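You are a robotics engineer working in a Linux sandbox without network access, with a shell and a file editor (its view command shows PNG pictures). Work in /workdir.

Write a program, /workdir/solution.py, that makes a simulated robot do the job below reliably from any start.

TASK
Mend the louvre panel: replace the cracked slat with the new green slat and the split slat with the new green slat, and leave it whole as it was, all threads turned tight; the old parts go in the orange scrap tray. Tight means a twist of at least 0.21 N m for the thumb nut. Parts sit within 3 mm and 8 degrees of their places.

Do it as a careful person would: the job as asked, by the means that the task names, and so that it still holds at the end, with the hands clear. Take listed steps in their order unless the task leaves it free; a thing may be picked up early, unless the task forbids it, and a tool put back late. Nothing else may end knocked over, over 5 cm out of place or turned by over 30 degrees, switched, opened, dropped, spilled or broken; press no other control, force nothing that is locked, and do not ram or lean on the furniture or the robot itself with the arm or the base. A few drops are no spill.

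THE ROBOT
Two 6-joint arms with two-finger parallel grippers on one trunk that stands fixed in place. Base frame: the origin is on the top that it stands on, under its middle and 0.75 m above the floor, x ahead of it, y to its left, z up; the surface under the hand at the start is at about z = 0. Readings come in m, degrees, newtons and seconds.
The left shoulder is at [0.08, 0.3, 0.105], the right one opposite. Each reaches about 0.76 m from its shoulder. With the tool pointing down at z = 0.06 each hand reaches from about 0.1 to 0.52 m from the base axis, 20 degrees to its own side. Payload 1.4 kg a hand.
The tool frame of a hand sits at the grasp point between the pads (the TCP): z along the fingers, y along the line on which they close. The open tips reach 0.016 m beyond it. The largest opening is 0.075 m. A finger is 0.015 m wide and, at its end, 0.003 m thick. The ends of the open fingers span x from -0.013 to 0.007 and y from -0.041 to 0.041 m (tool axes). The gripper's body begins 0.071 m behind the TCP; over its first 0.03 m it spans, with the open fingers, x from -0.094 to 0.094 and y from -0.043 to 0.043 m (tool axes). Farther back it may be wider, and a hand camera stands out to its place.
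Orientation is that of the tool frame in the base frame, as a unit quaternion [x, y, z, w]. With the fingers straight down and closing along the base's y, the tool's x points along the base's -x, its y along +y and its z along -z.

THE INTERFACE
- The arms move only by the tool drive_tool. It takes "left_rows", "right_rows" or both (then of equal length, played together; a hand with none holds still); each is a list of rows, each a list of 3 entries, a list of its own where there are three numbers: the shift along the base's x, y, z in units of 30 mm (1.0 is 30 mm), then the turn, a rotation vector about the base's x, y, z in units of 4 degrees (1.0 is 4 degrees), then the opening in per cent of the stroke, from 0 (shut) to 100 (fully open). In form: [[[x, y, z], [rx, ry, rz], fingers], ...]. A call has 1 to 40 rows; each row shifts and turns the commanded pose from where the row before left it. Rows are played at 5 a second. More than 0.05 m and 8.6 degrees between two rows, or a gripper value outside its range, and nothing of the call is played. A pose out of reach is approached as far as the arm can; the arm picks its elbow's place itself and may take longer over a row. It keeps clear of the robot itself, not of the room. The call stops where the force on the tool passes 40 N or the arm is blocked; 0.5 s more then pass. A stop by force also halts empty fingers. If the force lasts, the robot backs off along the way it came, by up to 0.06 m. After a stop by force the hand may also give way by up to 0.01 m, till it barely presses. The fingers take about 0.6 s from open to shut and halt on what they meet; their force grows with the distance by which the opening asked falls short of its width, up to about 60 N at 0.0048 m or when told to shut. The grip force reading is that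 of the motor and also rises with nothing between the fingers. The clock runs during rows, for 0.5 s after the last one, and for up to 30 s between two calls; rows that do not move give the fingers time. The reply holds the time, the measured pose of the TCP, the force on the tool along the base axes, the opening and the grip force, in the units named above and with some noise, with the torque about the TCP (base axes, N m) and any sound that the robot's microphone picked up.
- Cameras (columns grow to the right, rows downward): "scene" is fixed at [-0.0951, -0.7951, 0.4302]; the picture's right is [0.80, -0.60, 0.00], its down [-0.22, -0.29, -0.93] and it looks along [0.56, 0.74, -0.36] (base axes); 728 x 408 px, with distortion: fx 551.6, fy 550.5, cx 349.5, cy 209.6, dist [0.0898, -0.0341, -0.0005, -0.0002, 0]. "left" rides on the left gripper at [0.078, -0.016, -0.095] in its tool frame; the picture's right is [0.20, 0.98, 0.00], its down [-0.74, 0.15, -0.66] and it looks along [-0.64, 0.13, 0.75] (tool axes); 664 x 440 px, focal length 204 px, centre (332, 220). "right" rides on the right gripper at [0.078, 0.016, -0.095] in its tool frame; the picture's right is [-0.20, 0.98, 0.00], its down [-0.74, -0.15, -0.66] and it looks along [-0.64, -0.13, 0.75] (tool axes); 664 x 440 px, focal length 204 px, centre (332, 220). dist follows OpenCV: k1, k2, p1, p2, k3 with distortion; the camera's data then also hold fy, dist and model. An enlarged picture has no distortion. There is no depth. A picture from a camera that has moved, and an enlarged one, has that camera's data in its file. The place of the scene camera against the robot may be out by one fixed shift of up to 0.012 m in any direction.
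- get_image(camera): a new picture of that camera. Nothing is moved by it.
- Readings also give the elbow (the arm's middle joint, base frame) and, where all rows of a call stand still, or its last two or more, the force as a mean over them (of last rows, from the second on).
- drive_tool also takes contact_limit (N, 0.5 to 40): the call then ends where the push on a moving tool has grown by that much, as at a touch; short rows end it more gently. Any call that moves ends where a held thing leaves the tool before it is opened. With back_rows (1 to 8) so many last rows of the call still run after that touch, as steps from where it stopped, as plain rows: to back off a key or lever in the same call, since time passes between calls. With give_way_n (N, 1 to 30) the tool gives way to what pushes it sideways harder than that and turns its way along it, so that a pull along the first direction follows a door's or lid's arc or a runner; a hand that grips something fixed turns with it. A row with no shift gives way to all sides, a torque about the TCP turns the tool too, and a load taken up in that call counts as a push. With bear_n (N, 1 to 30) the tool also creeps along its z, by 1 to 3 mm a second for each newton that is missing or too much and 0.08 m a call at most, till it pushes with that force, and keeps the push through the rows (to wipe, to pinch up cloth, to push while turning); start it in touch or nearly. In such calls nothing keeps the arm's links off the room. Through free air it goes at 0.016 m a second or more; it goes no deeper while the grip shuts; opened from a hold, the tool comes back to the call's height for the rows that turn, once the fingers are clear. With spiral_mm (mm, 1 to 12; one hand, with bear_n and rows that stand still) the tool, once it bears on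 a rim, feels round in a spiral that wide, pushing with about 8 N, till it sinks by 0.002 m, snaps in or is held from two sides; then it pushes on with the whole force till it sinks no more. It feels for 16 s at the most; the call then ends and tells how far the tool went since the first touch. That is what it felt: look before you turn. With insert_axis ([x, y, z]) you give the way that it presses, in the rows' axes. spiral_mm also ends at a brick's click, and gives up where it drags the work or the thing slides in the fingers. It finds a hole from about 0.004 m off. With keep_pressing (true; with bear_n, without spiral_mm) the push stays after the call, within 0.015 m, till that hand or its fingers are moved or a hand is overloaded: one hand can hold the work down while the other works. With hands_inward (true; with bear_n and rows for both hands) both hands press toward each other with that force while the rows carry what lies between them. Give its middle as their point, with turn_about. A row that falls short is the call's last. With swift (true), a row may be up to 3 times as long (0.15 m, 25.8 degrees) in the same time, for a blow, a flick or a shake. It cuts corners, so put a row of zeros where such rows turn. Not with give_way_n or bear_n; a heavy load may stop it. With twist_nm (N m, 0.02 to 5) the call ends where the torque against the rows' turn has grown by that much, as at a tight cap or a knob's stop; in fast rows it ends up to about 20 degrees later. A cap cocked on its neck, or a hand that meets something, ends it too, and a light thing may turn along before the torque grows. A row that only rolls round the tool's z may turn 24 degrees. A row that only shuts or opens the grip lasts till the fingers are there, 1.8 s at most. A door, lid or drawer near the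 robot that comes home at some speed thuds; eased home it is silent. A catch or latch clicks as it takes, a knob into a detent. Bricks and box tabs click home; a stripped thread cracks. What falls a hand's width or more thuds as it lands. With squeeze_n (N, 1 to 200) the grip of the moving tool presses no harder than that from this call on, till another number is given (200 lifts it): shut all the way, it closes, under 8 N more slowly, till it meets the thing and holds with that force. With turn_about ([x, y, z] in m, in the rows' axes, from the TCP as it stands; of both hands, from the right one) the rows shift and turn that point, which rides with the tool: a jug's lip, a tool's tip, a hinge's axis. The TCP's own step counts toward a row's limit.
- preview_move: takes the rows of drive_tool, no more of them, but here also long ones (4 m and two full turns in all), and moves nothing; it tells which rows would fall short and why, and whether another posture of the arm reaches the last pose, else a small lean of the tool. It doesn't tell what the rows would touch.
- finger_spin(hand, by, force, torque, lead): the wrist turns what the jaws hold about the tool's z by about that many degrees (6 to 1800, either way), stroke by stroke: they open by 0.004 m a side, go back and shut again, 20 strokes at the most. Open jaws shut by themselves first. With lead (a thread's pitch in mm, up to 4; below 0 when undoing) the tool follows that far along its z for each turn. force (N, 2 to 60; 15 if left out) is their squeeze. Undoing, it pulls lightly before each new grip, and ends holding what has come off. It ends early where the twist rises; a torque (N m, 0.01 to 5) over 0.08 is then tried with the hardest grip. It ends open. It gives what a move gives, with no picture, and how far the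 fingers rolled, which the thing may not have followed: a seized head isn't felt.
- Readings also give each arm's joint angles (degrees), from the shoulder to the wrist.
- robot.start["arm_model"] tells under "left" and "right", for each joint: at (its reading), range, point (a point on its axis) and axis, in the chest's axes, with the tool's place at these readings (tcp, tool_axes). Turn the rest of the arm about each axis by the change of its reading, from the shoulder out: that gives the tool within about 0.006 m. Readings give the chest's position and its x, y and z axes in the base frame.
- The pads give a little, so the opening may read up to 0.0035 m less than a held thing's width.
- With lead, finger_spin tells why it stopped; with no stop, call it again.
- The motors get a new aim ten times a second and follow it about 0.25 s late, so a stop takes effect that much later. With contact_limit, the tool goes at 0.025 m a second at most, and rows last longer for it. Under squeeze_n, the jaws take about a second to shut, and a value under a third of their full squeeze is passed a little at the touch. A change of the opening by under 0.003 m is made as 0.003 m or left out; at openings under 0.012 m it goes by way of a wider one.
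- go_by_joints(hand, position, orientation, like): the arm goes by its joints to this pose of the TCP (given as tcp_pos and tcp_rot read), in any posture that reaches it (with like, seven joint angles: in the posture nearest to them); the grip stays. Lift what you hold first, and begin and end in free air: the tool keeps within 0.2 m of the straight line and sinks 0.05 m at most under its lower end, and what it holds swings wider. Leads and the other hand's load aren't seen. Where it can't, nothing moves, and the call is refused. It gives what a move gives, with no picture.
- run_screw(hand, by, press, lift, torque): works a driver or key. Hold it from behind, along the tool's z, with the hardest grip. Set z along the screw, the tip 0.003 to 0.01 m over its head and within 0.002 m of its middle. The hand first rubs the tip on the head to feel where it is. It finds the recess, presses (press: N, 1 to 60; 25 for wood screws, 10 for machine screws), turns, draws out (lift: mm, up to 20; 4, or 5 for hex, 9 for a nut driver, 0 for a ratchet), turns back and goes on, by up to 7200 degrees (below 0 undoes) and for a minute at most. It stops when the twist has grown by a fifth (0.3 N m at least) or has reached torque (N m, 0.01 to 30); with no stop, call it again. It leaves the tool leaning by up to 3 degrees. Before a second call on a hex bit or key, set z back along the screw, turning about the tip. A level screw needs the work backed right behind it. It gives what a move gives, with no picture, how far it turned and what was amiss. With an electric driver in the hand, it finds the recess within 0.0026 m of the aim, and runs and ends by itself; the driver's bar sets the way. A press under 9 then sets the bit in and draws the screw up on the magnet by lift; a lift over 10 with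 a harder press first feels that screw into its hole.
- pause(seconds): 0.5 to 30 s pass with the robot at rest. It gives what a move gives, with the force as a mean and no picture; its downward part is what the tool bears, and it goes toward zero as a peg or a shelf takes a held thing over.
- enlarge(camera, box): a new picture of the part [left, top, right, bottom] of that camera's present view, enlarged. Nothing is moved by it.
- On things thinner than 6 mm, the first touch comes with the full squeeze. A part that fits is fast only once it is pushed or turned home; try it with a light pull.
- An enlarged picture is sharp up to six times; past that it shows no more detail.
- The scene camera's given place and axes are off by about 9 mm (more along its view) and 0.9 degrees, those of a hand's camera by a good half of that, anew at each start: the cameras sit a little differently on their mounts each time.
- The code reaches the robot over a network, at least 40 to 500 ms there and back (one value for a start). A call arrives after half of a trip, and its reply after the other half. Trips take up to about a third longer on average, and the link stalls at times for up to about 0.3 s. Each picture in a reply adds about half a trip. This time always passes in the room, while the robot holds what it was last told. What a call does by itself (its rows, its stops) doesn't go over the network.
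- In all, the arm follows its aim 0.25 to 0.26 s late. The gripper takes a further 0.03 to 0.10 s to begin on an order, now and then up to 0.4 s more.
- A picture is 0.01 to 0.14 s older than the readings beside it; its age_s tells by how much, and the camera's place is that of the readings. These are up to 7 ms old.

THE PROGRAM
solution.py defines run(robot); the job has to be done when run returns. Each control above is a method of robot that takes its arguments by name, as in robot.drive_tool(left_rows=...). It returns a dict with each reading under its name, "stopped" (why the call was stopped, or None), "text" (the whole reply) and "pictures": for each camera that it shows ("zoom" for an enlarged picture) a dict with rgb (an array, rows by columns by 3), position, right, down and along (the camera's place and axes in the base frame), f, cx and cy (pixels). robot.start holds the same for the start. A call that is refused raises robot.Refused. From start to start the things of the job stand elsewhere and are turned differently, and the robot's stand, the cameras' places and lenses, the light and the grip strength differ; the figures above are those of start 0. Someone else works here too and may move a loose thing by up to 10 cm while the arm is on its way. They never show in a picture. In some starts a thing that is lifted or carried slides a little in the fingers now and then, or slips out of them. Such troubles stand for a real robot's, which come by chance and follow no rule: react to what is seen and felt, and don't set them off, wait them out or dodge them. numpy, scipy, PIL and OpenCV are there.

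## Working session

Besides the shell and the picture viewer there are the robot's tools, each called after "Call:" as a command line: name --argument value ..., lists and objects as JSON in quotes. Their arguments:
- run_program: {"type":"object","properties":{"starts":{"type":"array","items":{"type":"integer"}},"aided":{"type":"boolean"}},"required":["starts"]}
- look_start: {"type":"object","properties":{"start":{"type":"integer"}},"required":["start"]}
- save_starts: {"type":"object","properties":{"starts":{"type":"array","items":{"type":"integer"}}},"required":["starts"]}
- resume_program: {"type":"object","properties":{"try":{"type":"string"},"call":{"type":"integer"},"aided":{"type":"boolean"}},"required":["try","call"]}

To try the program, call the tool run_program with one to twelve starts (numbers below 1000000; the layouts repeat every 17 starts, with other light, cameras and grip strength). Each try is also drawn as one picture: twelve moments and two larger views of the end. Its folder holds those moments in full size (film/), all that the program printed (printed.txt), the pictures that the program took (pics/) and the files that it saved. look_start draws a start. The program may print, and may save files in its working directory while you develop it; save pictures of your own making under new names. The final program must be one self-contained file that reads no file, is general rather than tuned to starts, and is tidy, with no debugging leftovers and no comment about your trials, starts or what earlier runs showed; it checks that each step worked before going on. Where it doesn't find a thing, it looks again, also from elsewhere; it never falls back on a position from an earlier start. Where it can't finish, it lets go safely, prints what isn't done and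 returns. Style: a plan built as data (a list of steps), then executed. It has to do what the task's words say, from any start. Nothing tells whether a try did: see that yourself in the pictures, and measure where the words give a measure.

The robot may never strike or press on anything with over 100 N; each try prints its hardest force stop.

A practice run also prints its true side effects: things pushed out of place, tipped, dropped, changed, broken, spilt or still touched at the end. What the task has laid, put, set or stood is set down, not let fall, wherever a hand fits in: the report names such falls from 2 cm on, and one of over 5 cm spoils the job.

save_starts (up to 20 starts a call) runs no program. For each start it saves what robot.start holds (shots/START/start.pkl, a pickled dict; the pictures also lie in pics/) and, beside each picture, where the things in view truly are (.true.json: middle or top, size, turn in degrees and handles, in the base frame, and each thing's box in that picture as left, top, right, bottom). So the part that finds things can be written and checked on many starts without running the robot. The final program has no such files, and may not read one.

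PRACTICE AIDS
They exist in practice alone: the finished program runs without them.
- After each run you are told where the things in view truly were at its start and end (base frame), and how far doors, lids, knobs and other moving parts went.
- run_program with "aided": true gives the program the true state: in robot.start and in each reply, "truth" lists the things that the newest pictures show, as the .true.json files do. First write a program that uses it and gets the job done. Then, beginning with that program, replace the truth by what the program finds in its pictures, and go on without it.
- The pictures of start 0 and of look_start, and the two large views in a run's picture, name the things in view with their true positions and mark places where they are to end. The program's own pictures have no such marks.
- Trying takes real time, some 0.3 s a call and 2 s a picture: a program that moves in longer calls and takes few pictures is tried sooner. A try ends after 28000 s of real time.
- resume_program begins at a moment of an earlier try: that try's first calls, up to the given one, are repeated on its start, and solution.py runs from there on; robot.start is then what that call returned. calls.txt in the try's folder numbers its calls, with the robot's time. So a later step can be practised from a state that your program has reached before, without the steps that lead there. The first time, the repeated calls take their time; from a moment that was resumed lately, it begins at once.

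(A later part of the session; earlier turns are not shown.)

```bash
cd /workdir && ls && ls src dev runs && wc -l src/* dev/*.py && cat src/a_geom.py src/b_parts.py
```

```text
dev
kin.py
pics
runs
shots
solution.py
src
start0
tile.py
tmp
topview.py
dev:
base.py
e1.py
e2.py
fit.py
hooks.py
off.py
t1.py
t2.py
t3.py
t4.py
t5.py
vis.py

runs:
002_start5
003_start5
004_start0
004_start5
005_start5
006_start5

src:
a_geom.py
b_parts.py
c_vision.py
d_arm.py
  152 src/a_geom.py
   43 src/b_parts.py
  193 src/c_vision.py
  196 src/d_arm.py
   44 dev/base.py
   15 dev/e1.py
   54 dev/e2.py
  114 dev/fit.py
   44 dev/hooks.py
   26 dev/off.py
   17 dev/t1.py
   49 dev/t2.py
   34 dev/t3.py
   23 dev/t4.py
    6 dev/t5.py
   78 dev/vis.py
 1088 total
import copy

import cv2
import numpy as np
from scipy.optimize import least_squares
from scipy.spatial import ConvexHull
from scipy.spatial.transform import Rotation

MM = 0.001


class Failed(Exception):
    """A step could not be done."""


# ---------------------------------------------------------------- rigid motions (4 x 4 matrices)

def from_twist(v):
    T = np.eye(4)
    T[:3, :3] = Rotation.from_rotvec(np.array(v[3:], float)).as_matrix()
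    T[:3, 3] = v[:3]
    return T


def to_twist(T):
    return np.r_[T[:3, 3], Rotation.from_matrix(T[:3, :3]).as_rotvec()]


def shift(x=0.0, y=0.0, z=0.0):
    return from_twist([x, y, z, 0, 0, 0])


def turn(x=0.0, y=0.0, z=0.0):
    """Rotation by a rotation vector in degrees."""
    return from_twist(np.r_[0, 0, 0, np.radians([x, y, z])])


def inv(T):
    out = np.eye(4)
    out[:3, :3] = T[:3, :3].T
    out[:3, 3] = -T[:3, :3].T @ T[:3, 3]
    return out


def apply(T, points):
    return np.asarray(points, float) @ T[:3, :3].T + T[:3, 3]


def gap(A, B):
    """Shift and rotation vector, along the base axes, that lead from pose A to pose B."""
    return np.r_[B[:3, 3] - A[:3, 3], Rotation.from_matrix(B[:3, :3] @ A[:3, :3].T).as_rotvec()]


def advance(T, step):
    """Pose T after a shift and a turn about its own origin, both along the base axes."""
    out = from_twist(np.r_[0, 0, 0, step[3:]]) @ T
    out[:3, 3] = T[:3, 3] + step[:3]
    return out


def heading(T):
    return np.degrees(np.arctan2(T[1, 0], T[0, 0]))


def tilt(T):
    return np.degrees(np.arccos(np.clip(T[2, 2], -1, 1)))


def flat(x, y, yaw=0.0, z=0.0):
    return shift(x, y, z) @ turn(z=yaw)


def at_height(T, z):
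    return shift(z=z - T[2, 3]) @ T


DOWN = turn(y=180)


# ---------------------------------------------------------------- convex solids

PLAIN, GREEN, BRASS, HAND = range(4)


class Solid:
    """A convex solid: corners, face planes, and edges as (corner, corner, face, face, smooth)."""

    def __init__(self, corners, normals, offsets, edges, colour):
        self.corners, self.normals, self.offsets = corners, normals, offsets
        self.edges, self.colour = edges, colour

    def moved(self, T):
        out = copy.copy(self)
        out.corners = apply(T, self.corners)
        out.normals = self.normals @ T[:3, :3].T
        out.offsets = self.offsets + out.normals @ T[:3, 3]
        return out


def moved(solids, T):
    return [s.moved(T) for s in solids]


def prism(outline, z, colour, smooth=False):
    """An anticlockwise outline drawn out between the heights z."""
    outline = np.array(outline, float)
    n = len(outline)
    corners = np.vstack([np.c_[outline, np.full(n, h)] for h in sorted(z)])
    along = np.roll(outline, -1, 0) - outline
    sides = np.c_[along[:, 1], -along[:, 0], np.zeros(n)] / np.linalg.norm(along, axis=1)[:, None]
    normals = np.vstack([sides, [0, 0, -1], [0, 0, 1]])
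    offsets = (normals * corners[[*range(n), 0, n]]).sum(1)
    edges = []
    for i in range(n):
        j = (i + 1) % n
        edges += [(i, j, i, n, False), (n + i, n + j, i, n + 1, False), (j, n + j, i, j, smooth)]
    return Solid(corners, normals, offsets, edges, colour)


def box(x, y, z, colour=GREEN):
    (x0, x1), (y0, y1) = sorted(x), sorted(y)
    return prism([(x0, y0), (x1, y0), (x1, y1), (x0, y1)], z, colour)


def cylinder(x, y, radius, z, colour=BRASS, sides=12):
    a = np.arange(sides) * 2 * np.pi / sides
    radius = radius * 2 / (1 + np.cos(np.pi / sides))
    return prism(np.c_[x + radius * np.cos(a), y + radius * np.sin(a)], z, colour, smooth=True)


def hull(points, colour=HAND):
    points = np.array(points, float)
    planes = np.unique(ConvexHull(points).equations.round(9), axis=0)
    return Solid(points, planes[:, :3], -planes[:, 3], [], colour)


def cast(solids, eye, rays):
    """For each ray: the depth of the first solid it meets, its index (or -1) and the normal there."""
    depth = np.full(len(rays), 9.0)
    index = np.full(len(rays), -1)
    normal = np.zeros((len(rays), 3))
    for k, solid in enumerate(solids):
        slope = rays @ solid.normals.T
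        slope[np.abs(slope) < 1e-12] = 1e-12
        t = (solid.offsets - solid.normals @ eye) / slope
        entries = np.where(slope < 0, t, -1)
        enter, leave = entries.max(1), np.where(slope > 0, t, 9).min(1)
        hit = (0 < enter) & (enter < leave) & (enter < depth)
        depth[hit], index[hit], normal[hit] = enter[hit], k, solid.normals[entries[hit].argmax(1)]
    return depth, index, normal


# ---------------------------------------------------------------- the parts
# Frame axes: x along the slats, y along the strips, z up from the table, origin between the studs.

STUD_X, STUD_TOP = 0.090, 0.049
RAIL_TOP, STRIP_TOP = 0.027, 0.037
DOWEL_Y = 0.135
SLAT_Y = [0.04 * (i - 2.5) for i in range(6)]
SLAT_Z, SLAT_LEAN = 0.021, 40.0
FINGER_END = 0.016


def both(a):
    return -a, a


def frame_solids():
    solids = []
    for s in both(1):
        solids += [box((s * 0.075, s * 0.105), both(0.15), (0, RAIL_TOP)),
                   box(both(0.075), (s * 0.124, s * 0.15), (0, STRIP_TOP))]
    return solids


def slat_solids():
    return [box(both(0.0735), both(0.003), both(0.0215)).moved(turn(x=SLAT_LEAN))]


def strip_solids():
    return [box(both(0.0145), both(0.148), (0, 0.01))]


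def nut_solids():
    return [cylinder(0, 0, 0.014, (0.006, 0.0137), sides=32)]


def hand_solids(opening):
    """Slightly oversized fingers and palm in the tool frame: what they hide is not measured."""
    sections = [((-0.011, 0.010), 0.005, 0.018), ((-0.060, 0.014), 0.016, -0.035), ((-0.090, 0.016), 0.032, -0.062)]
    fingers = [hull([(x, s * (opening / 2 + y), z) for xs, thick, z in sections for x in xs for y in (-0.0015, thick)])
               for s in both(1)]
    return fingers + [hull([(x, y, z) for x in (-0.09, 0.022) for y in both(0.075) for z in (-0.058, -0.2)])]
```

```bash
cd /workdir && cat src/c_vision.py src/d_arm.py
```

```text
# ---------------------------------------------------------------- pictures

class View:
    """A picture of a hand camera, with the readings of its arm."""

    def __init__(self, picture, arm):
        self.arm = arm
        self.image = cv2.GaussianBlur(np.asarray(picture["rgb"], np.float32), (0, 0), 0.7)
        self.size = np.array(self.image.shape[1::-1])
        self.f, self.centre = picture["f"], np.array([picture["cx"], picture["cy"]])
        self.read = camera_pose(picture) @ inv(arm.given_mount)
        self.joints, self.opening = arm.joints, arm.opening

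    @property
    def tool(self):
        return self.arm.true_pose(self.read, self.joints)

    @property
    def camera(self):
        return self.tool @ self.arm.mount

    def pixels(self, local):
        """Pixels of points that are given in the camera's frame."""
        return local[..., :2] / np.maximum(local[..., 2:], 1e-4) * self.f + self.centre

    def rays(self, pixels):
        return np.c_[(pixels - self.centre) / self.f, np.ones(len(pixels))]

    def inside(self, local, margin=4):
        pixels = self.pixels(local)
        return (local[:, 2] > 0.02) & (pixels > margin).all(1) & (pixels < self.size - margin).all(1)

    def sample(self, pixels):
        grid = np.float32(pixels - 0.5)
        return cv2.remap(self.image, grid, None, cv2.INTER_LINEAR, borderMode=cv2.BORDER_REPLICATE)

    def hand(self):
        return moved(hand_solids(self.opening), self.tool)

    def colours(self, points, screens=()):
        """The colours at a grid of points in the room, and which of them are in sight."""
        camera = self.camera
        local = apply(inv(camera), points)
        seen = self.inside(local.reshape(-1, 3))
        rays = points.reshape(-1, 3)[seen] - camera[:3, 3]
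        seen[seen] = cast(self.hand() + list(screens), camera[:3, 3], rays)[0] > 0.995
        return self.sample(self.pixels(local)), seen.reshape(points.shape[:-1])


def camera_pose(picture):
    T = shift(*picture["position"])
    T[:3, :3] = Rotation.from_matrix(np.c_[picture["right"], picture["down"], picture["along"]]).as_matrix()
    return T


def greenness(rgb):
    return (rgb[..., 1] - rgb[..., 0]) / (rgb[..., 1] + rgb[..., 0] + 20)


def is_green(rgb):
    return np.clip(greenness(rgb) / 0.1, -1, 1)


# ---------------------------------------------------------------- coarse search in a view from above

def search(view, tell, patches, height, yaws=(0,), around=(0.3, 0.0), reach=0.5, cell=0.003, count=1):
    """The best places [(score, pose)] of a flat pattern at a height.

    tell(colours) is +1 on the thing's colour and -1 elsewhere. The pattern is a list of
    (half length in x, half length in y, expected value), each painted over the one before.
    """
    radius = int(np.hypot(*patches[0][:2]) / cell) + 1
    steps = np.arange(-int(reach / cell) - radius, int(reach / cell) + radius + 1) * cell
    x, y = np.meshgrid(around[0] + steps, around[1] + steps, indexing="ij")
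    colours, seen = view.colours(np.dstack([x, y, np.full_like(x, height)]))
    plan = np.float32(tell(colours) * seen)
    u, v = np.mgrid[-radius:radius + 1, -radius:radius + 1] * cell
    scores = []
    for yaw in np.radians(yaws):
        a, b = u * np.cos(yaw) + v * np.sin(yaw), v * np.cos(yaw) - u * np.sin(yaw)
        pattern = np.zeros(u.shape, np.float32)
        for half_x, half_y, value in patches:
            pattern[(np.abs(a) <= half_x) & (np.abs(b) <= half_y)] = value
        for side in (pattern > 0, pattern < 0):
            pattern[side] /= 2 * side.sum()
        scores.append(cv2.matchTemplate(plan, pattern, cv2.TM_CCORR))
    best, best_yaw = np.max(scores, 0), np.argmax(scores, 0)
    x, y = x[radius:-radius, radius:-radius], y[radius:-radius, radius:-radius]
    found = []
    for _ in range(count):
        k = np.unravel_index(best.argmax(), best.shape)
        found.append((float(best[k]), flat(x[k], y[k], yaws[best_yaw[k]])))
        best[np.hypot(x - x[k], y - y[k]) < 0.03] = -1
    return found


# ---------------------------------------------------------------- fitting a model to the edges in pictures

def model_edges(view, solids, others, pose):
    """Points on the visible edges of a model, their pixels and normals, and the side that is green."""
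    to_camera = inv(view.camera) @ pose
    eye = inv(to_camera)[:3, 3]
    points, tangents, owners = [], [], []
    for k, solid in enumerate(solids):
        faces_eye = solid.normals @ eye > solid.offsets
        for a, b, f, g, smooth in solid.edges:
            if faces_eye[f] != faces_eye[g] or (faces_eye[f] and not smooth):
                start, along = solid.corners[a], solid.corners[b] - solid.corners[a]
                length = np.linalg.norm(along) / np.linalg.norm(start + along / 2 - eye) * view.f
                n = int(np.clip(round(length / 5), 1, 150))
                points.append(start + (np.arange(n)[:, None] + 0.5) / n * along)
                tangents += [along] * n
                owners += [k] * n
    points, tangents, owners = np.vstack(points), np.array(tangents), np.array(owners)
    keep = view.inside(apply(to_camera, points))
    points, tangents, owners = points[keep], tangents[keep] @ to_camera[:3, :3].T, owners[keep]
    local = apply(to_camera, points)
    pixels = view.pixels(local)
    along = tangents[:, :2] * local[:, 2:] - local[:, :2] * tangents[:, 2:]
    normals = along[:, ::-1] * [1, -1] / (np.linalg.norm(along, axis=1)[:, None] + 1e-12)

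    scene = solids + moved(view.hand() + list(others), inv(pose))
    colours = np.array([s.colour for s in scene] + [PLAIN])
    (depth_a, hit_a, face_a), (depth_b, hit_b, face_b) = [
        cast(scene, eye, view.rays(pixels + 0.8 * s * normals) @ to_camera[:3, :3]) for s in both(1)]
    slack = 1.5 * MM + 4 * local[:, 2] / view.f
    keep = ((hit_a == owners) | (hit_b == owners)) & (np.minimum(depth_a, depth_b) > local[:, 2] - slack)
    keep &= (colours[hit_a] != HAND) & (colours[hit_b] != HAND)
    keep &= (np.abs(depth_a - depth_b) > slack) | ((face_a * face_b).sum(1) < 0.85) | (colours[hit_a] != colours[hit_b])
    green_side = (colours[hit_b] == GREEN).astype(int) - (colours[hit_a] == GREEN)
    return points[keep], pixels[keep], normals[keep], green_side[keep]


def picture_edges(view, pixels, normals, green_side, reach):
    """Offsets and strengths of the three clearest edges across each model edge point."""
    steps = np.arange(-reach - 1.5, reach + 1.51, 0.5)
    across = pixels[:, None] + steps[None, :, None] * normals[:, None]
    along = (normals[:, ::-1] * [-1, 1])[:, None]
    profile = np.mean([view.sample(across + a * along) for a in (-1.5, 0, 1.5)], 0)
    slope = np.linalg.norm(profile[:, 2:] - profile[:, :-2], axis=2)
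    before, here, after = slope[:, :-2], slope[:, 1:-1], slope[:, 2:]
    peak = (here > before) & (here >= after)
    offsets = steps[2:-2] + peak * 0.25 * (after - before) / (np.abs(2 * here - before - after) + 1e-6)
    contrast = here / np.sqrt(profile[:, 2:-2].mean(2) + 10)
    green = np.pad(greenness(profile), ((0, 0), (2, 2)), mode="edge")
    agrees = np.clip((green[:, 8:] - green[:, :-8]) * green_side[:, None] / 0.2, 0, 1)
    strength = peak * np.clip((contrast - 0.2) / 0.8, 0, 1) * np.where(green_side[:, None] != 0, agrees, 0.6)
    order = np.argsort(-strength - 1e-4 * here * peak, axis=1)[:, :3]
    return np.take_along_axis(offsets, order, 1), np.take_along_axis(strength, order, 1)


def fit(views, solids, guess, spread, others=(), reaches=(6, 3, 1.5)):
    """The pose of a model that fits the views, and the share of its edges that is found there.

    spread: how far the pose may lie from the guess, along and about its own axes (mm, degrees).
    reaches: how far edges are looked for in each round (mm).
    """
    prior = np.diag(np.r_[np.array(spread[:3]) * MM, np.radians(spread[3:])] ** -2.0)
    pose, share = guess, 0.0
    for reach_mm in reaches:
        measured = []
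        for view in views:
            points, pixels, normals, green_side = model_edges(view, solids, others, pose)
            keep = (green_side != 0) | (reach_mm < 5) | (np.count_nonzero(green_side) < 30)
            if keep.sum() >= 8:
                points, pixels, normals, green_side = points[keep], pixels[keep], normals[keep], green_side[keep]
                to_camera = inv(view.camera)
                reach = max(2.5, round(reach_mm * MM * view.f / np.median(apply(to_camera @ pose, points)[:, 2])))
                measured.append((view, to_camera, reach, points, pixels, normals,
                                 *picture_edges(view, pixels, normals, green_side, reach)))
        if not measured:
            return pose, 0.0
        for narrowing in np.geomspace(0.7, 0.15, 6):
            H, b, found = prior.copy(), -prior @ to_twist(inv(guess) @ pose), []
            for view, to_camera, reach, points, pixels, normals, offsets, strengths in measured:
                sigma = max(reach * narrowing, 0.6)
                local = apply(to_camera @ pose, points)
                misses = offsets - ((view.pixels(local) - pixels) * normals).sum(1)[:, None]
                weights = strengths / (1 + (misses / sigma) ** 2) ** 2
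                pick = np.arange(len(points)), weights.argmax(1)
                pull = np.c_[normals, -(normals * local[:, :2]).sum(1) / local[:, 2]] * view.f / local[:, 2:]
                pull = pull @ (to_camera @ pose)[:3, :3]
                J = np.c_[pull, np.cross(points, pull)]
                weight = weights[pick] / max(sigma, 1.5) ** 2
                H += J.T @ (J * weight[:, None])
                b += J.T @ (weight * misses[pick])
                near = np.abs(misses[pick]) < np.maximum(1.0, 0.5 * MM * view.f / local[:, 2])
                found.append(near & (strengths[pick] > 0.1))
            pose = pose @ from_twist(np.linalg.solve(H, b))
        share = float(np.concatenate(found).mean())
    return pose, share


# ---------------------------------------------------------------- an arm

JOINTS = [0, 1, 3, 4, 5, 6]
STROKE = 0.075
TIP_MARK = (0.0060, 0.0016, 0.0145)


class Arm:
    """One arm. Poses given to it and by it are true ones: its calibration corrects the readings."""

    def __init__(self, robot, side):
        self.robot, self.side = robot, side
        start = robot.start
        model, chest = start["arm_model"][side], np.array(start["chest position"])
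        self.model_joints = np.radians(model["at"])[JOINTS]
        self.limits = np.radians(model["range"])[JOINTS]
        self.pivots = np.array(model["point"])[JOINTS] + chest
        self.axes = np.array(model["axis"])[JOINTS]
        self.model_tool = shift(*(np.array(model["tcp"]) + chest))
        self.model_tool[:3, :3] = Rotation.from_matrix(np.transpose(model["tool_axes"])).as_matrix()
        self.note(start)
        self.given_mount = self.mount = inv(self.read) @ camera_pose(start["pictures"][side])
        self.errors = np.zeros(12)
        self.fingers = 100.0

    def note(self, reply):
        side = self.side
        self.read = shift(*reply[side + "_tcp_pos"])
        self.read[:3, :3] = Rotation.from_quat(reply[side + "_tcp_rot"]).as_matrix()
        self.joints = np.radians(reply[side + "_joint angles"])[JOINTS]
        self.opening = reply[side + "_opening"]
        self.force = np.array(reply.get(side + "_mean force", reply[side + "_ft_force"]))
        return reply

    # kinematics

    def forward(self, joints):
        """The tool's pose and the Jacobian at these joint angles."""
        T, pivots, axes = np.eye(4), [], []
        turns = Rotation.from_rotvec(self.axes * (joints - self.model_joints)[:, None]).as_matrix()
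        for pivot, axis, R in zip(self.pivots, self.axes, turns):
            pivots.append(apply(T, pivot))
            axes.append(T[:3, :3] @ axis)
            T = T @ np.r_[np.c_[R, pivot - R @ pivot], [[0, 0, 0, 1]]]
        T = T @ self.model_tool
        return T, np.c_[np.cross(axes, T[:3, 3] - pivots), axes].T

    def solve(self, goal):
        """Joint angles for a pose, and how far they fall short of it."""
        joints, scale = self.joints.copy(), np.repeat([1, 0.2], 3)
        for _ in range(60):
            T, J = self.forward(joints)
            miss, J = gap(T, goal) * scale, J * scale[:, None]
            if np.linalg.norm(miss) < 0.2 * MM:
                break
            step = np.linalg.solve(J.T @ J + 1e-4 * np.eye(6), J.T @ miss)
            joints = np.clip(joints + step * min(1, 0.3 / np.abs(step).max()), *self.limits.T)
        return joints, np.linalg.norm(miss)

    def correction(self, joints):
        """The motion from the read pose to the true one: each joint has an offset and a slope."""
        true_joints = joints + self.errors[:6] + self.errors[6:] * (joints - self.model_joints)
        return self.forward(true_joints)[0] @ inv(self.forward(joints)[0])

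    def true_pose(self, read, joints):
        return self.correction(joints) @ read

    def read_pose(self, true):
        read = true
        for _ in range(2):
            read = inv(self.correction(self.solve(read)[0])) @ true
        return read

    @property
    def tool(self):
        return self.true_pose(self.read, self.joints)

    def reaches(self, goal):
        joints, miss = self.solve(self.read_pose(goal))
        return miss < MM and np.abs(joints[:, None] - self.limits).min() > np.radians(1.5)

    # motion

    def drive(self, steps, **options):
        rows = [[list(s[:3] / 0.03), list(np.degrees(s[3:]) / 4), self.fingers] for s in steps]
        return self.note(self.robot.drive_tool(**{self.side + "_rows": rows}, **options))

    def head_for(self, read_goal, pace, gain=1.0, **options):
        step = gap(self.read, read_goal) * gain
        n = max(np.linalg.norm(step[:3]) / pace, np.linalg.norm(step[3:]) / np.radians(6), 1)
        n = min(int(np.ceil(n)), 39)
        return self.drive([step / n] * n + [np.zeros(6)], **options)

    def move(self, goal, within=3 * MM, pace=0.02):
        """Go straight to a pose through free air and settle there."""
        read_goal = self.read_pose(goal)
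        for attempt in range(3 if within > MM else 7):
            reply = self.head_for(read_goal, pace, 1.0 if attempt < 2 else 0.6)
            if reply["stopped"]:
                raise Failed(f"the {self.side} arm was stopped on its way: {reply['stopped']}")
            miss = gap(self.read, read_goal)
            if max(np.linalg.norm(miss[:3]), 0.12 * np.linalg.norm(miss[3:])) < within:
                break

    def feel_to(self, goal, limit=4.0, pace=2 * MM):
        """Go slowly toward a pose; tell whether something was touched on the way."""
        return bool(self.head_for(self.read_pose(goal), pace, contact_limit=limit)["stopped"])

    def set_fingers(self, opening, **options):
        self.fingers = float(np.clip(100 * opening / STROKE, 0, 100))
        self.drive([np.zeros(6)] * 3, **options)

    # seeing

    def look(self):
        view = View(self.robot.get_image(camera=self.side)["pictures"][self.side], self)
        self.read, self.plain_view = view.read, view
        return view

    def zoom(self, points, margin=12):
        """An enlarged picture of these points in the room."""
        plain = self.plain_view
        pixels = plain.pixels(apply(inv(self.tool @ self.mount), points))
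        low, high = pixels.min(0) - margin, pixels.max(0) + margin
        half = plain.size / 2 * np.clip(((high - low) / plain.size).max(), 1 / 6, 1)
        middle = np.clip((low + high) / 2, half, plain.size - half)
        window = [int(round(v)) for v in (*(middle - half), *(middle + half))]
        return View(self.robot.enlarge(camera=self.side, box=window)["pictures"]["zoom"], self)

    def tip_marks(self, opening):
        x, y, z = TIP_MARK
        return np.array([(x, s * (opening / 2 + y), z) for s in both(1)])

    def find_tips(self, view):
        """Pixels of the two fingertips against the bare table."""
        marks = apply(inv(self.mount), self.tip_marks(view.opening))
        image = view.image
        warmth = image[..., 0] - image[..., 2]
        tips = []
        for pixel, scale in zip(view.pixels(marks), view.f / marks[:, 2]):
            half = int(0.014 * scale)
            u, v = np.maximum(pixel.astype(int) - half, 0)
            window = warmth[v:v + 2 * half, u:u + 2 * half]
            table, finger = np.median(window[:4]), np.percentile(window, 2)
            dark = window < (table + finger) / 2
            labels = cv2.connectedComponents(np.uint8(dark))[1]
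            rim = labels[-1][labels[-1] > 0]
            if table - finger < 25 or not len(rim):
                return None
            rows, columns = np.nonzero(labels == np.bincount(rim).argmax())
            top = rows < rows.min() + 1.4 * MM * scale
            tips.append((u + columns[top].mean() + 0.5, v + rows[top].mean() + 0.5))
        return np.array(tips)

    def calibrate_mount(self):
        """Find where the camera sits on the hand from the fingertips at two openings."""
        self.look()
        sightings = []
        for opening in (0.03, STROKE):
            self.set_fingers(opening)
            view = self.zoom(apply(self.tool, self.tip_marks(STROKE)), margin=30)
            tips = self.find_tips(view)
            if tips is None:
                return False
            sightings.append((view, tips))

        def mount(x):
            return shift(*x[:3]) @ self.given_mount @ from_twist(np.r_[0, 0, 0, x[3:]])

        def misses(x):
            seen = [view.pixels(apply(inv(mount(x)), self.tip_marks(view.opening))) - tips for view, tips in sightings]
            return np.r_[np.ravel(seen), x[:3] / 0.006, x[3:] / np.radians(0.3)]

        result = least_squares(misses, np.zeros(6), x_scale=0.01)
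        if np.abs(result.fun[:8]).max() > 2.0:
            return False
        self.mount = mount(result.x)
        return True

    def calibrate_joints(self, sightings):
        """Find the joint errors from [(view, pose of one still, level thing in that view's camera)]."""
        first = sightings[0][0].camera @ sightings[0][1]
        spread = np.radians(np.repeat([2.5, 0.5], 6))

        def misses(x):
            self.errors = x[3:]
            thing = flat(x[0], x[1], np.degrees(x[2]))
            out = [gap(view.tool, thing @ inv(seen) @ inv(self.mount)) for view, seen in sightings]
            return np.r_[np.ravel(out / np.repeat([0.8 * MM, np.radians(0.2)], 3)), x[3:] / spread]

        start = np.r_[first[:2, 3], np.radians(heading(first)), self.errors]
        result = least_squares(misses, start, x_scale=0.01, loss="soft_l1", f_scale=1.5)
        misfit = np.sqrt(np.mean(misses(result.x) ** 2))
        return flat(*result.x[:2], np.degrees(result.x[2])), misfit
```

```bash
cd /workdir && cat dev/hooks.py dev/e2.py dev/off.py; cat runs/006_start5/printed.txt | head -80
```

```text
import pickle, time
np.set_printoptions(precision=4,suppress=True,linewidth=170)
DEV={'n':0,'truth':None,'calls':0}
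class Spy:
    def __init__(s,robot):
        s._r=robot; s.start=robot.start; s.Refused=robot.Refused; DEV['truth']=robot.start.get('truth')
    def __getattr__(s,k):
        f=getattr(s._r,k)
        def g(**a):
            r=f(**a); DEV['calls']+=1
            if r.get('truth'): DEV['truth']=r['truth']
            if 'clock' in r: DEV['clock']=r['clock']
            skip=('left_','right_','clock','chest','taken','right joints','left joints')
            ls=[l for l in r['text'].split('\n') if not l.startswith(skip) and 'f, cx and cy' not in l and l.strip()]
            if ls: print('   #%d %s %s'%(DEV['calls'],k,' | '.join(ls)[:500]))
            if k in('get_image','enlarge'): DEV['rgb']=list(r['pictures'].values())[0]['rgb']
            DEV['last']=r
            return r
        return g
_vinit=View.__init__
def _vi(self,picture,arm):
    _vinit(self,picture,arm); self.n=DEV['calls']; self.truth=DEV['truth']
    d=dict(png=cv2.imencode('.png',np.asarray(picture['rgb'])[...,::-1])[1].tobytes(),pic={k:v for k,v in picture.items() if k!='rgb'},side=arm.side,joints=arm.joints,opening=arm.opening,errors=arm.errors,mount=arm.mount,given=arm.given_mount,truth=DEV['truth'])
    pickle.dump(d,open('v%04d.pkl'%self.n,'wb'))
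View.__init__=_vi
def fmt(T):
    t=to_twist(T); return '[%.1f %.1f %.1f | %.2f %.2f %.2f]'%(*(t[:3]*1000),*np.degrees(t[3:]))
def fmt6(t): return '[%.1f %.1f %.1f | %.2f %.2f %.2f]'%(*(t[:3]*1000),*np.degrees(t[3:]))
def truth(name):
    return [(t['centre'],t['yaw'],t['tilt']) for t in (DEV['truth'] or []) if name in t['name'] and 'centre' in t]
def overlay(view,solids,pose,others=(),sc=2):
    im=cv2.resize(np.uint8(view.image),None,fx=sc,fy=sc,interpolation=cv2.INTER_CUBIC)
    _,px,_,g=model_edges(view,solids,others,pose)
    for (u,v),s in zip(px*sc,g): cv2.circle(im,(int(u),int(v)),1,(255,255,255) if s else (255,0,255),-1)
    return im
_fit=fit
def fit(views,solids,guess,spread,others=(),**k):
    pose,share=_fit(views,solids,guess,spread,others,**k)
    if DEV.get('quiet'): return pose,share
    print('   fit',[v.n for v in views],len(solids),fmt(pose),'moved',fmt(inv(guess)@pose),'%.2f'%share)
    for v in views:
        DEV['n']+=1
        cv2.imwrite('f%04d_%03d.jpg'%(v.n,DEV['n']),overlay(v,solids,pose,others)[...,::-1],[1,85])
    return pose,share
def whole(nuts=(-1,1)):
    S=frame_solids()
    for y in SLAT_Y: S+=moved(slat_solids(),shift(0,y,SLAT_Z))
    for s in both(1): S+=moved(strip_solids(),shift(s*STUD_X,0,RAIL_TOP))
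    for s in nuts: S+=moved(nut_solids(),shift(s*STUD_X,0,STRIP_TOP))
    return S
def calibrate(a):
    a.move(flat(.28,-.17,0,.16)@DOWN,within=.01)
    v=a.look()
    (sc,F),=search(v,is_green,[(.125,.17,-1),(.105,.15,1),(.075,.124,0)],STRIP_TOP,np.arange(-40,41,4),(.33,-.17),.15)
    print(sc,fmt(F))
    F,q=fit([v],whole(),F,(20,20,20,5,5,5),reaches=(15,8,3,1.5))
    S=[(v,inv(v.camera)@F)]
    a.move(F@flat(-.04,-.225,0,.12)@DOWN,within=.01)
    a.move(F@flat(-.04,-.225,0,.07)@DOWN,within=.01)
    print('mount',a.calibrate_mount(),fmt6(gap(a.given_mount,a.mount)))
    a.move(F@flat(-.04,-.225,0,.12)@DOWN,within=.01)
    F,m=a.calibrate_joints(S)
    for p,yaw,roll in (((-.09,-.02,.11),-20,0),((-.08,0,.11),90,0),((.07,0,.10),80,0),((.07,0,.10),0,0),((0,.10,.12),0,35),((0,-.06,.12),0,35),((-.04,.08,.14),0,0)):
        a.move(F@flat(p[0],p[1],yaw,p[2])@turn(x=roll)@DOWN,within=.01)
        v=a.look(); G,q=fit([v],whole(),F,(10,10,10,3,3,3),reaches=(10,5,3,1.5))
        S.append((v,inv(v.camera)@G)); F,m=a.calibrate_joints(S); print(fmt(F),m,np.degrees(a.errors).round(2))
    print(truth('strip'))
    return F
def rows_along(a,poses,fingers):
    reads=[a.read_pose(p) for p in poses]
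    return [[list(s[:3]/.03),list(np.degrees(s[3:])/4),fingers] for s in (gap(p,q) for p,q in zip(reads,reads[1:]))]
def still(f): return [[[0,0,0],[0,0,0],f]]
def run(robot):
    robot=Spy(robot); a=Arm(robot,'right'); t0=time.time()
    F=calibrate(a)
    for s in (-1,):
        a.set_fingers(.038)
        N=F@shift(s*STUD_X,0,0); y0=-45
        a.move(N@flat(0,0,y0,.085)@DOWN,within=.002)
        v=a.look(); F,q=fit([v],whole(),F,(3,3,3,1,1,1))
        N=F@shift(s*STUD_X,0,0)
        a.move(N@flat(0,0,y0,.0595)@DOWN,within=.0007,pace=.005)
        v=a.look(); F,q=fit([v],whole(),F,(3,3,3,1,1,1)); print('tool',fmt(inv(F)@a.tool@inv(DOWN)))
        z=a.zoom(apply(N,[(-.02,-.02,.04),(.02,.02,.04)]))
        print('call',DEV['calls'],time.time()-t0,DEV['clock'])
        print('STATE',repr((a.errors.tolist(),a.mount.tolist(),a.given_mount.tolist(),F.tolist())))
        for i in range(14):
            N=F@shift(s*STUD_X,0,0); zz=.0595+.0005*i
            a.move(N@flat(0,0,y0,zz)@DOWN,within=.0012,pace=.005)
            n1,n2=((22,12) if i<3 else (15,9) if i<8 else (10,8))
            rows=still(0)+rows_along(a,[N@flat(0,0,y0+180*u,zz+.0005*u)@DOWN for u in np.linspace(0,1,n1+1)],0)+still(0)+still(a.fingers)
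            rows+=rows_along(a,[N@flat(0,0,y0+180*u,zz+.0005)@DOWN for u in np.linspace(1,0,n2+1)],a.fingers)+still(a.fingers)
            t1=time.time()
            r=a.note(robot.drive_tool(right_rows=rows,swift=True)); print('stroke',i,r['clock'],r['stopped'],'real %.1f'%(time.time()-t1))
            v=a.look(); F,q=fit([v],whole((1,)),F,(5,5,3,1,1,5),others=moved([cylinder(s*STUD_X,0,.016,(.037,.06),HAND)],F)); print('tool',fmt(inv(F)@a.tool@inv(DOWN)),truth('nut'),truth('frame'))
        z=a.zoom(apply(N,[(-.02,-.02,.04),(.02,.02,.04)]))
        print('call',DEV['calls'],time.time()-t0,DEV['clock'])
        print('STATE',repr((a.errors.tolist(),a.mount.tolist(),a.given_mount.tolist(),F.tolist())))
"""offline helpers: load the sources and saved views"""
import glob,pickle,sys
src=''.join(open(f).read() for f in sorted(glob.glob('/workdir/src/*.py')))
exec(compile(src,'src','exec'))
np.set_printoptions(precision=4,suppress=True,linewidth=170)
class R0:
    def __init__(s,n): s.start=pickle.load(open(f'/workdir/shots/{n%17}/start.pkl','rb'))
def load(run,n):
    d=pickle.load(open(f'/workdir/runs/{run}/v{n:04d}.pkl','rb'))
    a=Arm(R0(int(run.split('start')[1].split('_')[0])),d['side']);a.joints=d['joints'];a.opening=d['opening'];a.errors=d['errors'];a.mount=d['mount'];a.given_mount=d['given']
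    rgb=cv2.imdecode(np.frombuffer(d['png'],np.uint8),1)[...,::-1].copy()
    v=View(dict(d['pic'],rgb=rgb),a);v.rgb=rgb;v.truth=d['truth'];v.n=n;a.read=v.read
    return v
def fmt(T):
    t=to_twist(T); return '[%.1f %.1f %.1f | %.2f %.2f %.2f]'%(*(t[:3]*1000),*np.degrees(t[3:]))
def fmt6(t): return '[%.1f %.1f %.1f | %.2f %.2f %.2f]'%(*(t[:3]*1000),*np.degrees(t[3:]))
def overlay(view,solids,pose,others=(),sc=2,im=None):
    if im is None: im=cv2.resize(view.rgb,None,fx=sc,fy=sc,interpolation=cv2.INTER_CUBIC)
    _,px,_,g=model_edges(view,solids,others,pose)
    for (u,v),s in zip(px*sc,g): cv2.circle(im,(int(u),int(v)),1 if sc>1 else 0,(255,255,255) if s else (255,0,255),-1)
    return im
def save(f,im): cv2.imwrite(f,np.ascontiguousarray(im[...,::-1]))
def grid(ims,cols):
    ims=list(ims)
    while len(ims)%cols: ims.append(ims[0]*0)
    return np.vstack([np.hstack(ims[i:i+cols]) for i in range(0,len(ims),cols)])
0.65543532371521 [321.0 -167.0 0.0 | 0.00 0.00 -12.00]
   fit [2] 14 [323.5 -169.3 3.4 | 1.80 1.16 -10.59] moved [2.9 -1.7 3.4 | 1.67 1.34 1.41] 0.87
mount True [1.7 7.0 4.0 | 0.03 0.02 -0.05]
   fit [12] 14 [326.7 -173.4 0.3 | -0.01 0.08 -10.56] moved [-0.2 -0.3 0.3 | -0.02 0.07 -0.02] 0.91
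[325.7 -173.8 0.0 | 0.00 0.00 -10.42] 0.18780896671612093 [-0.   -0.42  0.34  0.01  2.13 -0.12 -0.    0.01 -0.05  0.05 -0.   -0.01]
   fit [14] 14 [324.6 -173.1 1.0 | 0.05 -0.04 -10.56] moved [-1.2 0.5 1.0 | 0.05 -0.03 -0.13] 0.85
[323.7 -174.8 0.0 | 0.00 0.00 -10.27] 0.29162126367272556 [ 0.   -0.83  0.84 -0.03  2.12 -0.4  -0.11  0.08 -0.06  0.03 -0.01  0.09]
   fit [16] 14 [324.4 -175.3 0.9 | -0.26 -0.24 -10.31] moved [0.8 -0.4 0.9 | -0.23 -0.27 -0.04] 0.81
[324.6 -174.5 0.0 | 0.00 0.00 -10.41] 0.3844575794923178 [-0.01 -0.55  0.69 -0.05  2.04 -0.33 -0.2   0.22 -0.11  0.02  0.    0.11]
   fit [18] 14 [324.1 -174.2 0.3 | -0.28 0.04 -10.72] moved [-0.5 0.2 0.3 | -0.28 0.02 -0.30] 0.82
[325.3 -174.1 0.0 | 0.00 0.00 -10.41] 0.449871640887934 [-0.   -0.39  0.46 -0.06  1.99 -0.43 -0.32  0.17 -0.04  0.03  0.01  0.08]
   fit [20] 14 [324.0 -172.1 0.5 | 0.09 0.26 -10.25] moved [-1.7 1.7 0.5 | 0.07 0.26 0.16] 0.82
[325.3 -174.0 0.0 | 0.00 0.00 -10.25] 0.5070718699747738 [-0.02 -0.39  0.47 -0.07  1.97 -0.59 -0.31  0.2  -0.    0.13 -0.42  0.08]
   fit [22] 14 [324.4 -175.7 -2.0 | -0.73 0.07 -10.04] moved [-0.5 -1.8 -2.0 | -0.73 0.01 0.21] 0.85
[324.8 -173.6 0.0 | 0.00 0.00 -10.05] 0.6274567136798873 [-0.01 -0.42  0.51 -0.06  1.95 -0.68 -0.14  0.23 -0.02  0.09  0.03  0.06]
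   fit [24] 14 [324.2 -172.5 -0.2 | 0.32 0.16 -10.04] moved [-0.8 1.0 -0.2 | 0.30 0.19 0.01] 0.81
[324.9 -173.7 0.0 | 0.00 0.00 -10.06] 0.6379526116920997 [-0.02 -0.41  0.51 -0.06  2.01 -0.69 -0.15  0.24 -0.04  0.09  0.09  0.06]
[([0.236, -0.154, 0.032], -99.0, 0), ([0.413, -0.183, 0.032], -99.0, 0)]
   fit [27] 14 [324.6 -174.4 0.6 | 0.02 0.08 -10.40] moved [-0.2 -0.7 0.6 | 0.01 0.08 -0.34] 0.79
   fit [31] 14 [323.9 -173.7 0.7 | 0.05 -0.05 -10.22] moved [-0.8 0.5 0.1 | 0.04 -0.12 0.17] 0.79
tool [-88.8 -0.7 59.8 | -0.10 0.05 -45.47]
call 32 55.237966775894165 44.0
STATE ([-0.0003619341540741307, -0.007128544007687685, 0.008890585674387209, -0.0009894477401597437, 0.035039247646842984, -0.011967093681444444, -0.0026709880622975317, 0.0041096342317502935, -0.0006697193504781423, 0.0015160621958056866, 0.0015095237335982512, 0.0009896458971617597], [[-0.20085868670400328, -0.7390640046367648, -0.6429931453956657, 0.0798959332430394], [0.9796190378711568, -0.15051305992442968, -0.1330126288461893, 0.02279923590073782], [0.0015259803183929315, -0.6566050683953434, 0.7542330246956932, -0.0911047796770927], [0.0, 0.0, 0.0, 1.0]], [[-0.20164289355883092, -0.7387053386015406, -0.6431598294349592, 0.07821131487342714], [0.9794585796380901, -0.15139662488094122, -0.13319141394247155, 0.015832757169392198], [0.0010169810997367142, -0.6568055151231933, 0.7540593352337729, -0.09513424213281299], [0.0, 0.0, 0.0, 1.0]], [[0.9841193321820363, 0.17750591573915478, -0.0008887649779088974, 0.3239433769695693], [-0.17750659796165333, 0.9841193184063597, -0.0007581685041371665, -0.1736906607931752], [0.0007400713896716951, 0.0009038899295889963, 0.9999993176384336, 0.0007087650740890358], [0.0, 0.0, 0.0, 1.0]])
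stroke 0 55.8 None real 26.6
   fit [37] 13 [324.4 -174.6 1.0 | 0.08 -0.02 -10.37] moved [0.6 -0.8 0.2 | 0.03 0.03 -0.14] 0.80
tool [-90.4 0.8 60.0 | -0.00 -0.25 -44.46] [([0.236, -0.154, 0.045], 79.0, 0), ([0.413, -0.183, 0.044], -99.0, 0)] [([0.33, -0.17, 0.025], -99.0, 0)]
stroke 1 66.7 None real 26.8
   fit [41] 13 [324.3 -174.7 1.4 | 0.06 0.15 -10.20] moved [-0.1 -0.1 0.4 | -0.03 0.16 0.17] 0.74
tool [-90.0 -1.1 59.3 | 0.06 0.15 -45.43] [([0.236, -0.155, 0.045], -101.0, 0), ([0.413, -0.183, 0.044], -99.0, 0)] [([0.33, -0.17, 0.025], -99.0, 0)]
stroke 2 76.6 None real 25.7
   fit [44] 13 [324.4 -174.9 0.8 | 0.06 0.06 -10.22] moved [0.2 -0.1 -0.5 | 0.00 -0.08 -0.02] 0.82
tool [-90.1 0.6 61.3 | 0.04 -0.07 -44.88] [([0.235, -0.155, 0.046], 79.0, 0), ([0.413, -0.183, 0.044], -99.0, 0)] [([0.33, -0.17, 0.025], -99.0, 0)]
stroke 3 84.6 None real 21.1
   fit [47] 13 [324.6 -174.6 1.0 | 0.05 0.01 -10.23] moved [0.2 0.3 0.2 | -0.00 -0.05 -0.01] 0.76
tool [-89.4 -0.4 61.8 | 0.04 0.09 -45.29] [([0.236, -0.155, 0.046], -102.0, 0), ([0.413, -0.183, 0.044], -99.0, 0)] [([0.33, -0.17, 0.025], -99.0, 0)]
stroke 4 92.5 None real 20.3
   fit [50] 13 [324.6 -174.7 0.6 | -0.12 0.02 -10.34] moved [0.0 -0.1 -0.4 | -0.17 -0.01 -0.11] 0.73
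tool [-90.6 -0.2 62.8 | 0.17 0.12 -44.55] [([0.236, -0.155, 0.047], 78.0, 0), ([0.413, -0.183, 0.044], -99.0, 0)] [([0.33, -0.17, 0.025], -99.0, 0)]
stroke 5 100.3 None real 18.6
   fit [53] 13 [324.5 -174.8 1.2 | -0.07 -0.02 -10.35] moved [-0.1 -0.2 0.6 | 0.06 -0.03 -0.01] 0.82
tool [-89.9 0.6 62.2 | 0.08 -0.09 -44.88] [([0.236, -0.155, 0.047], -103.0, 0), ([0.413, -0.183, 0.044], -99.0, 0)] [([0.33, -0.17, 0.025], -99.0, 0)]
stroke 6 108.2 None real 21.1
   fit [56] 13 [324.5 -174.7 0.8 | 0.16 0.04 -10.27] moved [-0.0 0.1 -0.4 | 0.22 0.08 0.07] 0.78
tool [-89.5 -0.8 63.3 | -0.43 -0.22 -45.32] [([0.236, -0.155, 0.048], 78.0, 0), ([0.413, -0.183, 0.044], -99.0, 0)] [([0.33, -0.17, 0.025], -99.0, 0)]
stroke 7 116.1 None real 20.2
   fit [59] 13 [324.5 -174.8 0.8 | -0.01 -0.03 -10.28] moved [-0.1 -0.1 0.1 | -0.16 -0.08 -0.01] 0.74
tool [-90.1 0.6 63.8 | 0.22 0.06 -44.73] [([0.236, -0.155, 0.048], -102.0, 0), ([0.413, -0.183, 0.044], -99.0, 0)] [([0.33, -0.17, 0.025], -99.0, 0)]
stroke 8 122.6 None real 15.4
   fit [62] 13 [324.3 -174.7 0.9 | 0.14 0.13 -10.24] moved [-0.2 0.0 0.1 | 0.13 0.17 0.04] 0.73
tool [-90.2 -0.2 63.2 | -0.02 -0.14 -45.06] [([0.236, -0.155, 0.049], 76.0, 0), ([0.413, -0.183, 0.044], -99.0, 0)] [([0.33, -0.17, 0.025], -99.0, 0)]
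stroke 9 129.3 None real 14.1
   fit [65] 13 [324.4 -174.4 1.0 | 0.05 0.14 -10.20] moved [0.1 0.3 0.1 | -0.09 -0.00 0.04] 0.74
tool [-90.0 -0.2 64.6 | 0.16 0.09 -45.31] [([0.235, -0.155, 0.049], -104.0, 0), ([0.413, -0.183, 0.044], -99.0, 0)] [([0.33, -0.17, 0.025], -99.0, 0)]
stroke 10 136.0 None real 14.2
   fit [68] 13 [324.3 -175.0 0.5 | 0.01 0.08 -10.23] moved [-0.0 -0.6 -0.6 | -0.03 -0.06 -0.03] 0.76
tool [-89.7 0.7 65.1 | -0.07 -0.12 -44.67] [([0.236, -0.155, 0.05], 76.0, 0), ([0.413, -0.183, 0.044], -99.0, 0)] [([0.33, -0.17, 0.025], -99.0, 0)]
stroke 11 143.6 None real 15.4
   fit [72] 13 [324.5 -175.1 0.7 | 0.11 0.14 -10.20] moved [0.2 -0.0 0.3 | 0.10 0.06 0.03] 0.74
tool [-89.6 -1.2 65.0 | -0.07 0.08 -45.22] [([0.236, -0.155, 0.05], -103.0, 0), ([0.413, -0.183, 0.044], -99.0, 0)] [([0.33, -0.17, 0.025], -99.0, 0)]
stroke 12 150.3 None real 14.5
   fit [75] 13 [324.3 -174.9 0.9 | -0.11 0.13 -10.16] moved [-0.3 0.1 0.1 | -0.22 -0.03 0.04] 0.73
tool [-89.8 0.7 66.6 | 0.24 0.09 -44.80] [([0.236, -0.155, 0.05], 77.0, 0), ([0.413, -0.183, 0.044], -99.0, 0)] [([0.33, -0.17, 0.025], -99.0, 0)]
stroke 13 157.0 None real 16.1
   fit [78] 13 [324.0 -175.2 0.9 | 0.26 0.23 -10.02] moved [-0.2 -0.4 -0.0 | 0.36 0.14 0.14] 0.76
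tool [-89.1 -0.4 65.7 | -0.14 -0.26 -45.41] [([0.236, -0.155, 0.05], -105.0, 0), ([0.413, -0.183, 0.044], -99.0, 0)] [([0.33, -0.17, 0.025], -99.0, 0)]
call 79 359.5100529193878 157.0
STATE ([-0.0003619341540741307, -0.007128544007687685, 0.008890585674387209, -0.0009894477401597437, 0.035039247646842984, -0.011967093681444444, -0.0026709880622975317, 0.0041096342317502935, -0.0006697193504781423, 0.0015160621958056866, 0.0015095237335982512, 0.0009896458971617597], [[-0.20085868670400328, -0.7390640046367648, -0.6429931453956657, 0.0798959332430394], [0.9796190378711568, -0.15051305992442968, -0.1330126288461893, 0.02279923590073782], [0.0015259803183929315, -0.6566050683953434, 0.7542330246956932, -0.0911047796770927], [0.0, 0.0, 0.0, 1.0]], [[-0.20164289355883092, -0.7387053386015406, -0.6431598294349592, 0.07821131487342714], [0.9794585796380901, -0.15139662488094122, -0.13319141394247155, 0.015832757169392198], [0.0010169810997367142, -0.6568055151231933, 0.7540593352337729, -0.09513424213281299], [0.0, 0.0, 0.0, 1.0]], [[0.9847527295113981, 0.17392200420219978, 0.0036329291402478108, 0.32401871599371695], [-0.17390370467751465, 0.9847506630336087, -0.004861394275087286, -0.17524379276113564], [-0.004423032815153442, 0.004155491445303309, 0.9999815841662101, 0.0008582038883367662], [0.0, 0.0, 0.0, 1.0]])
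```

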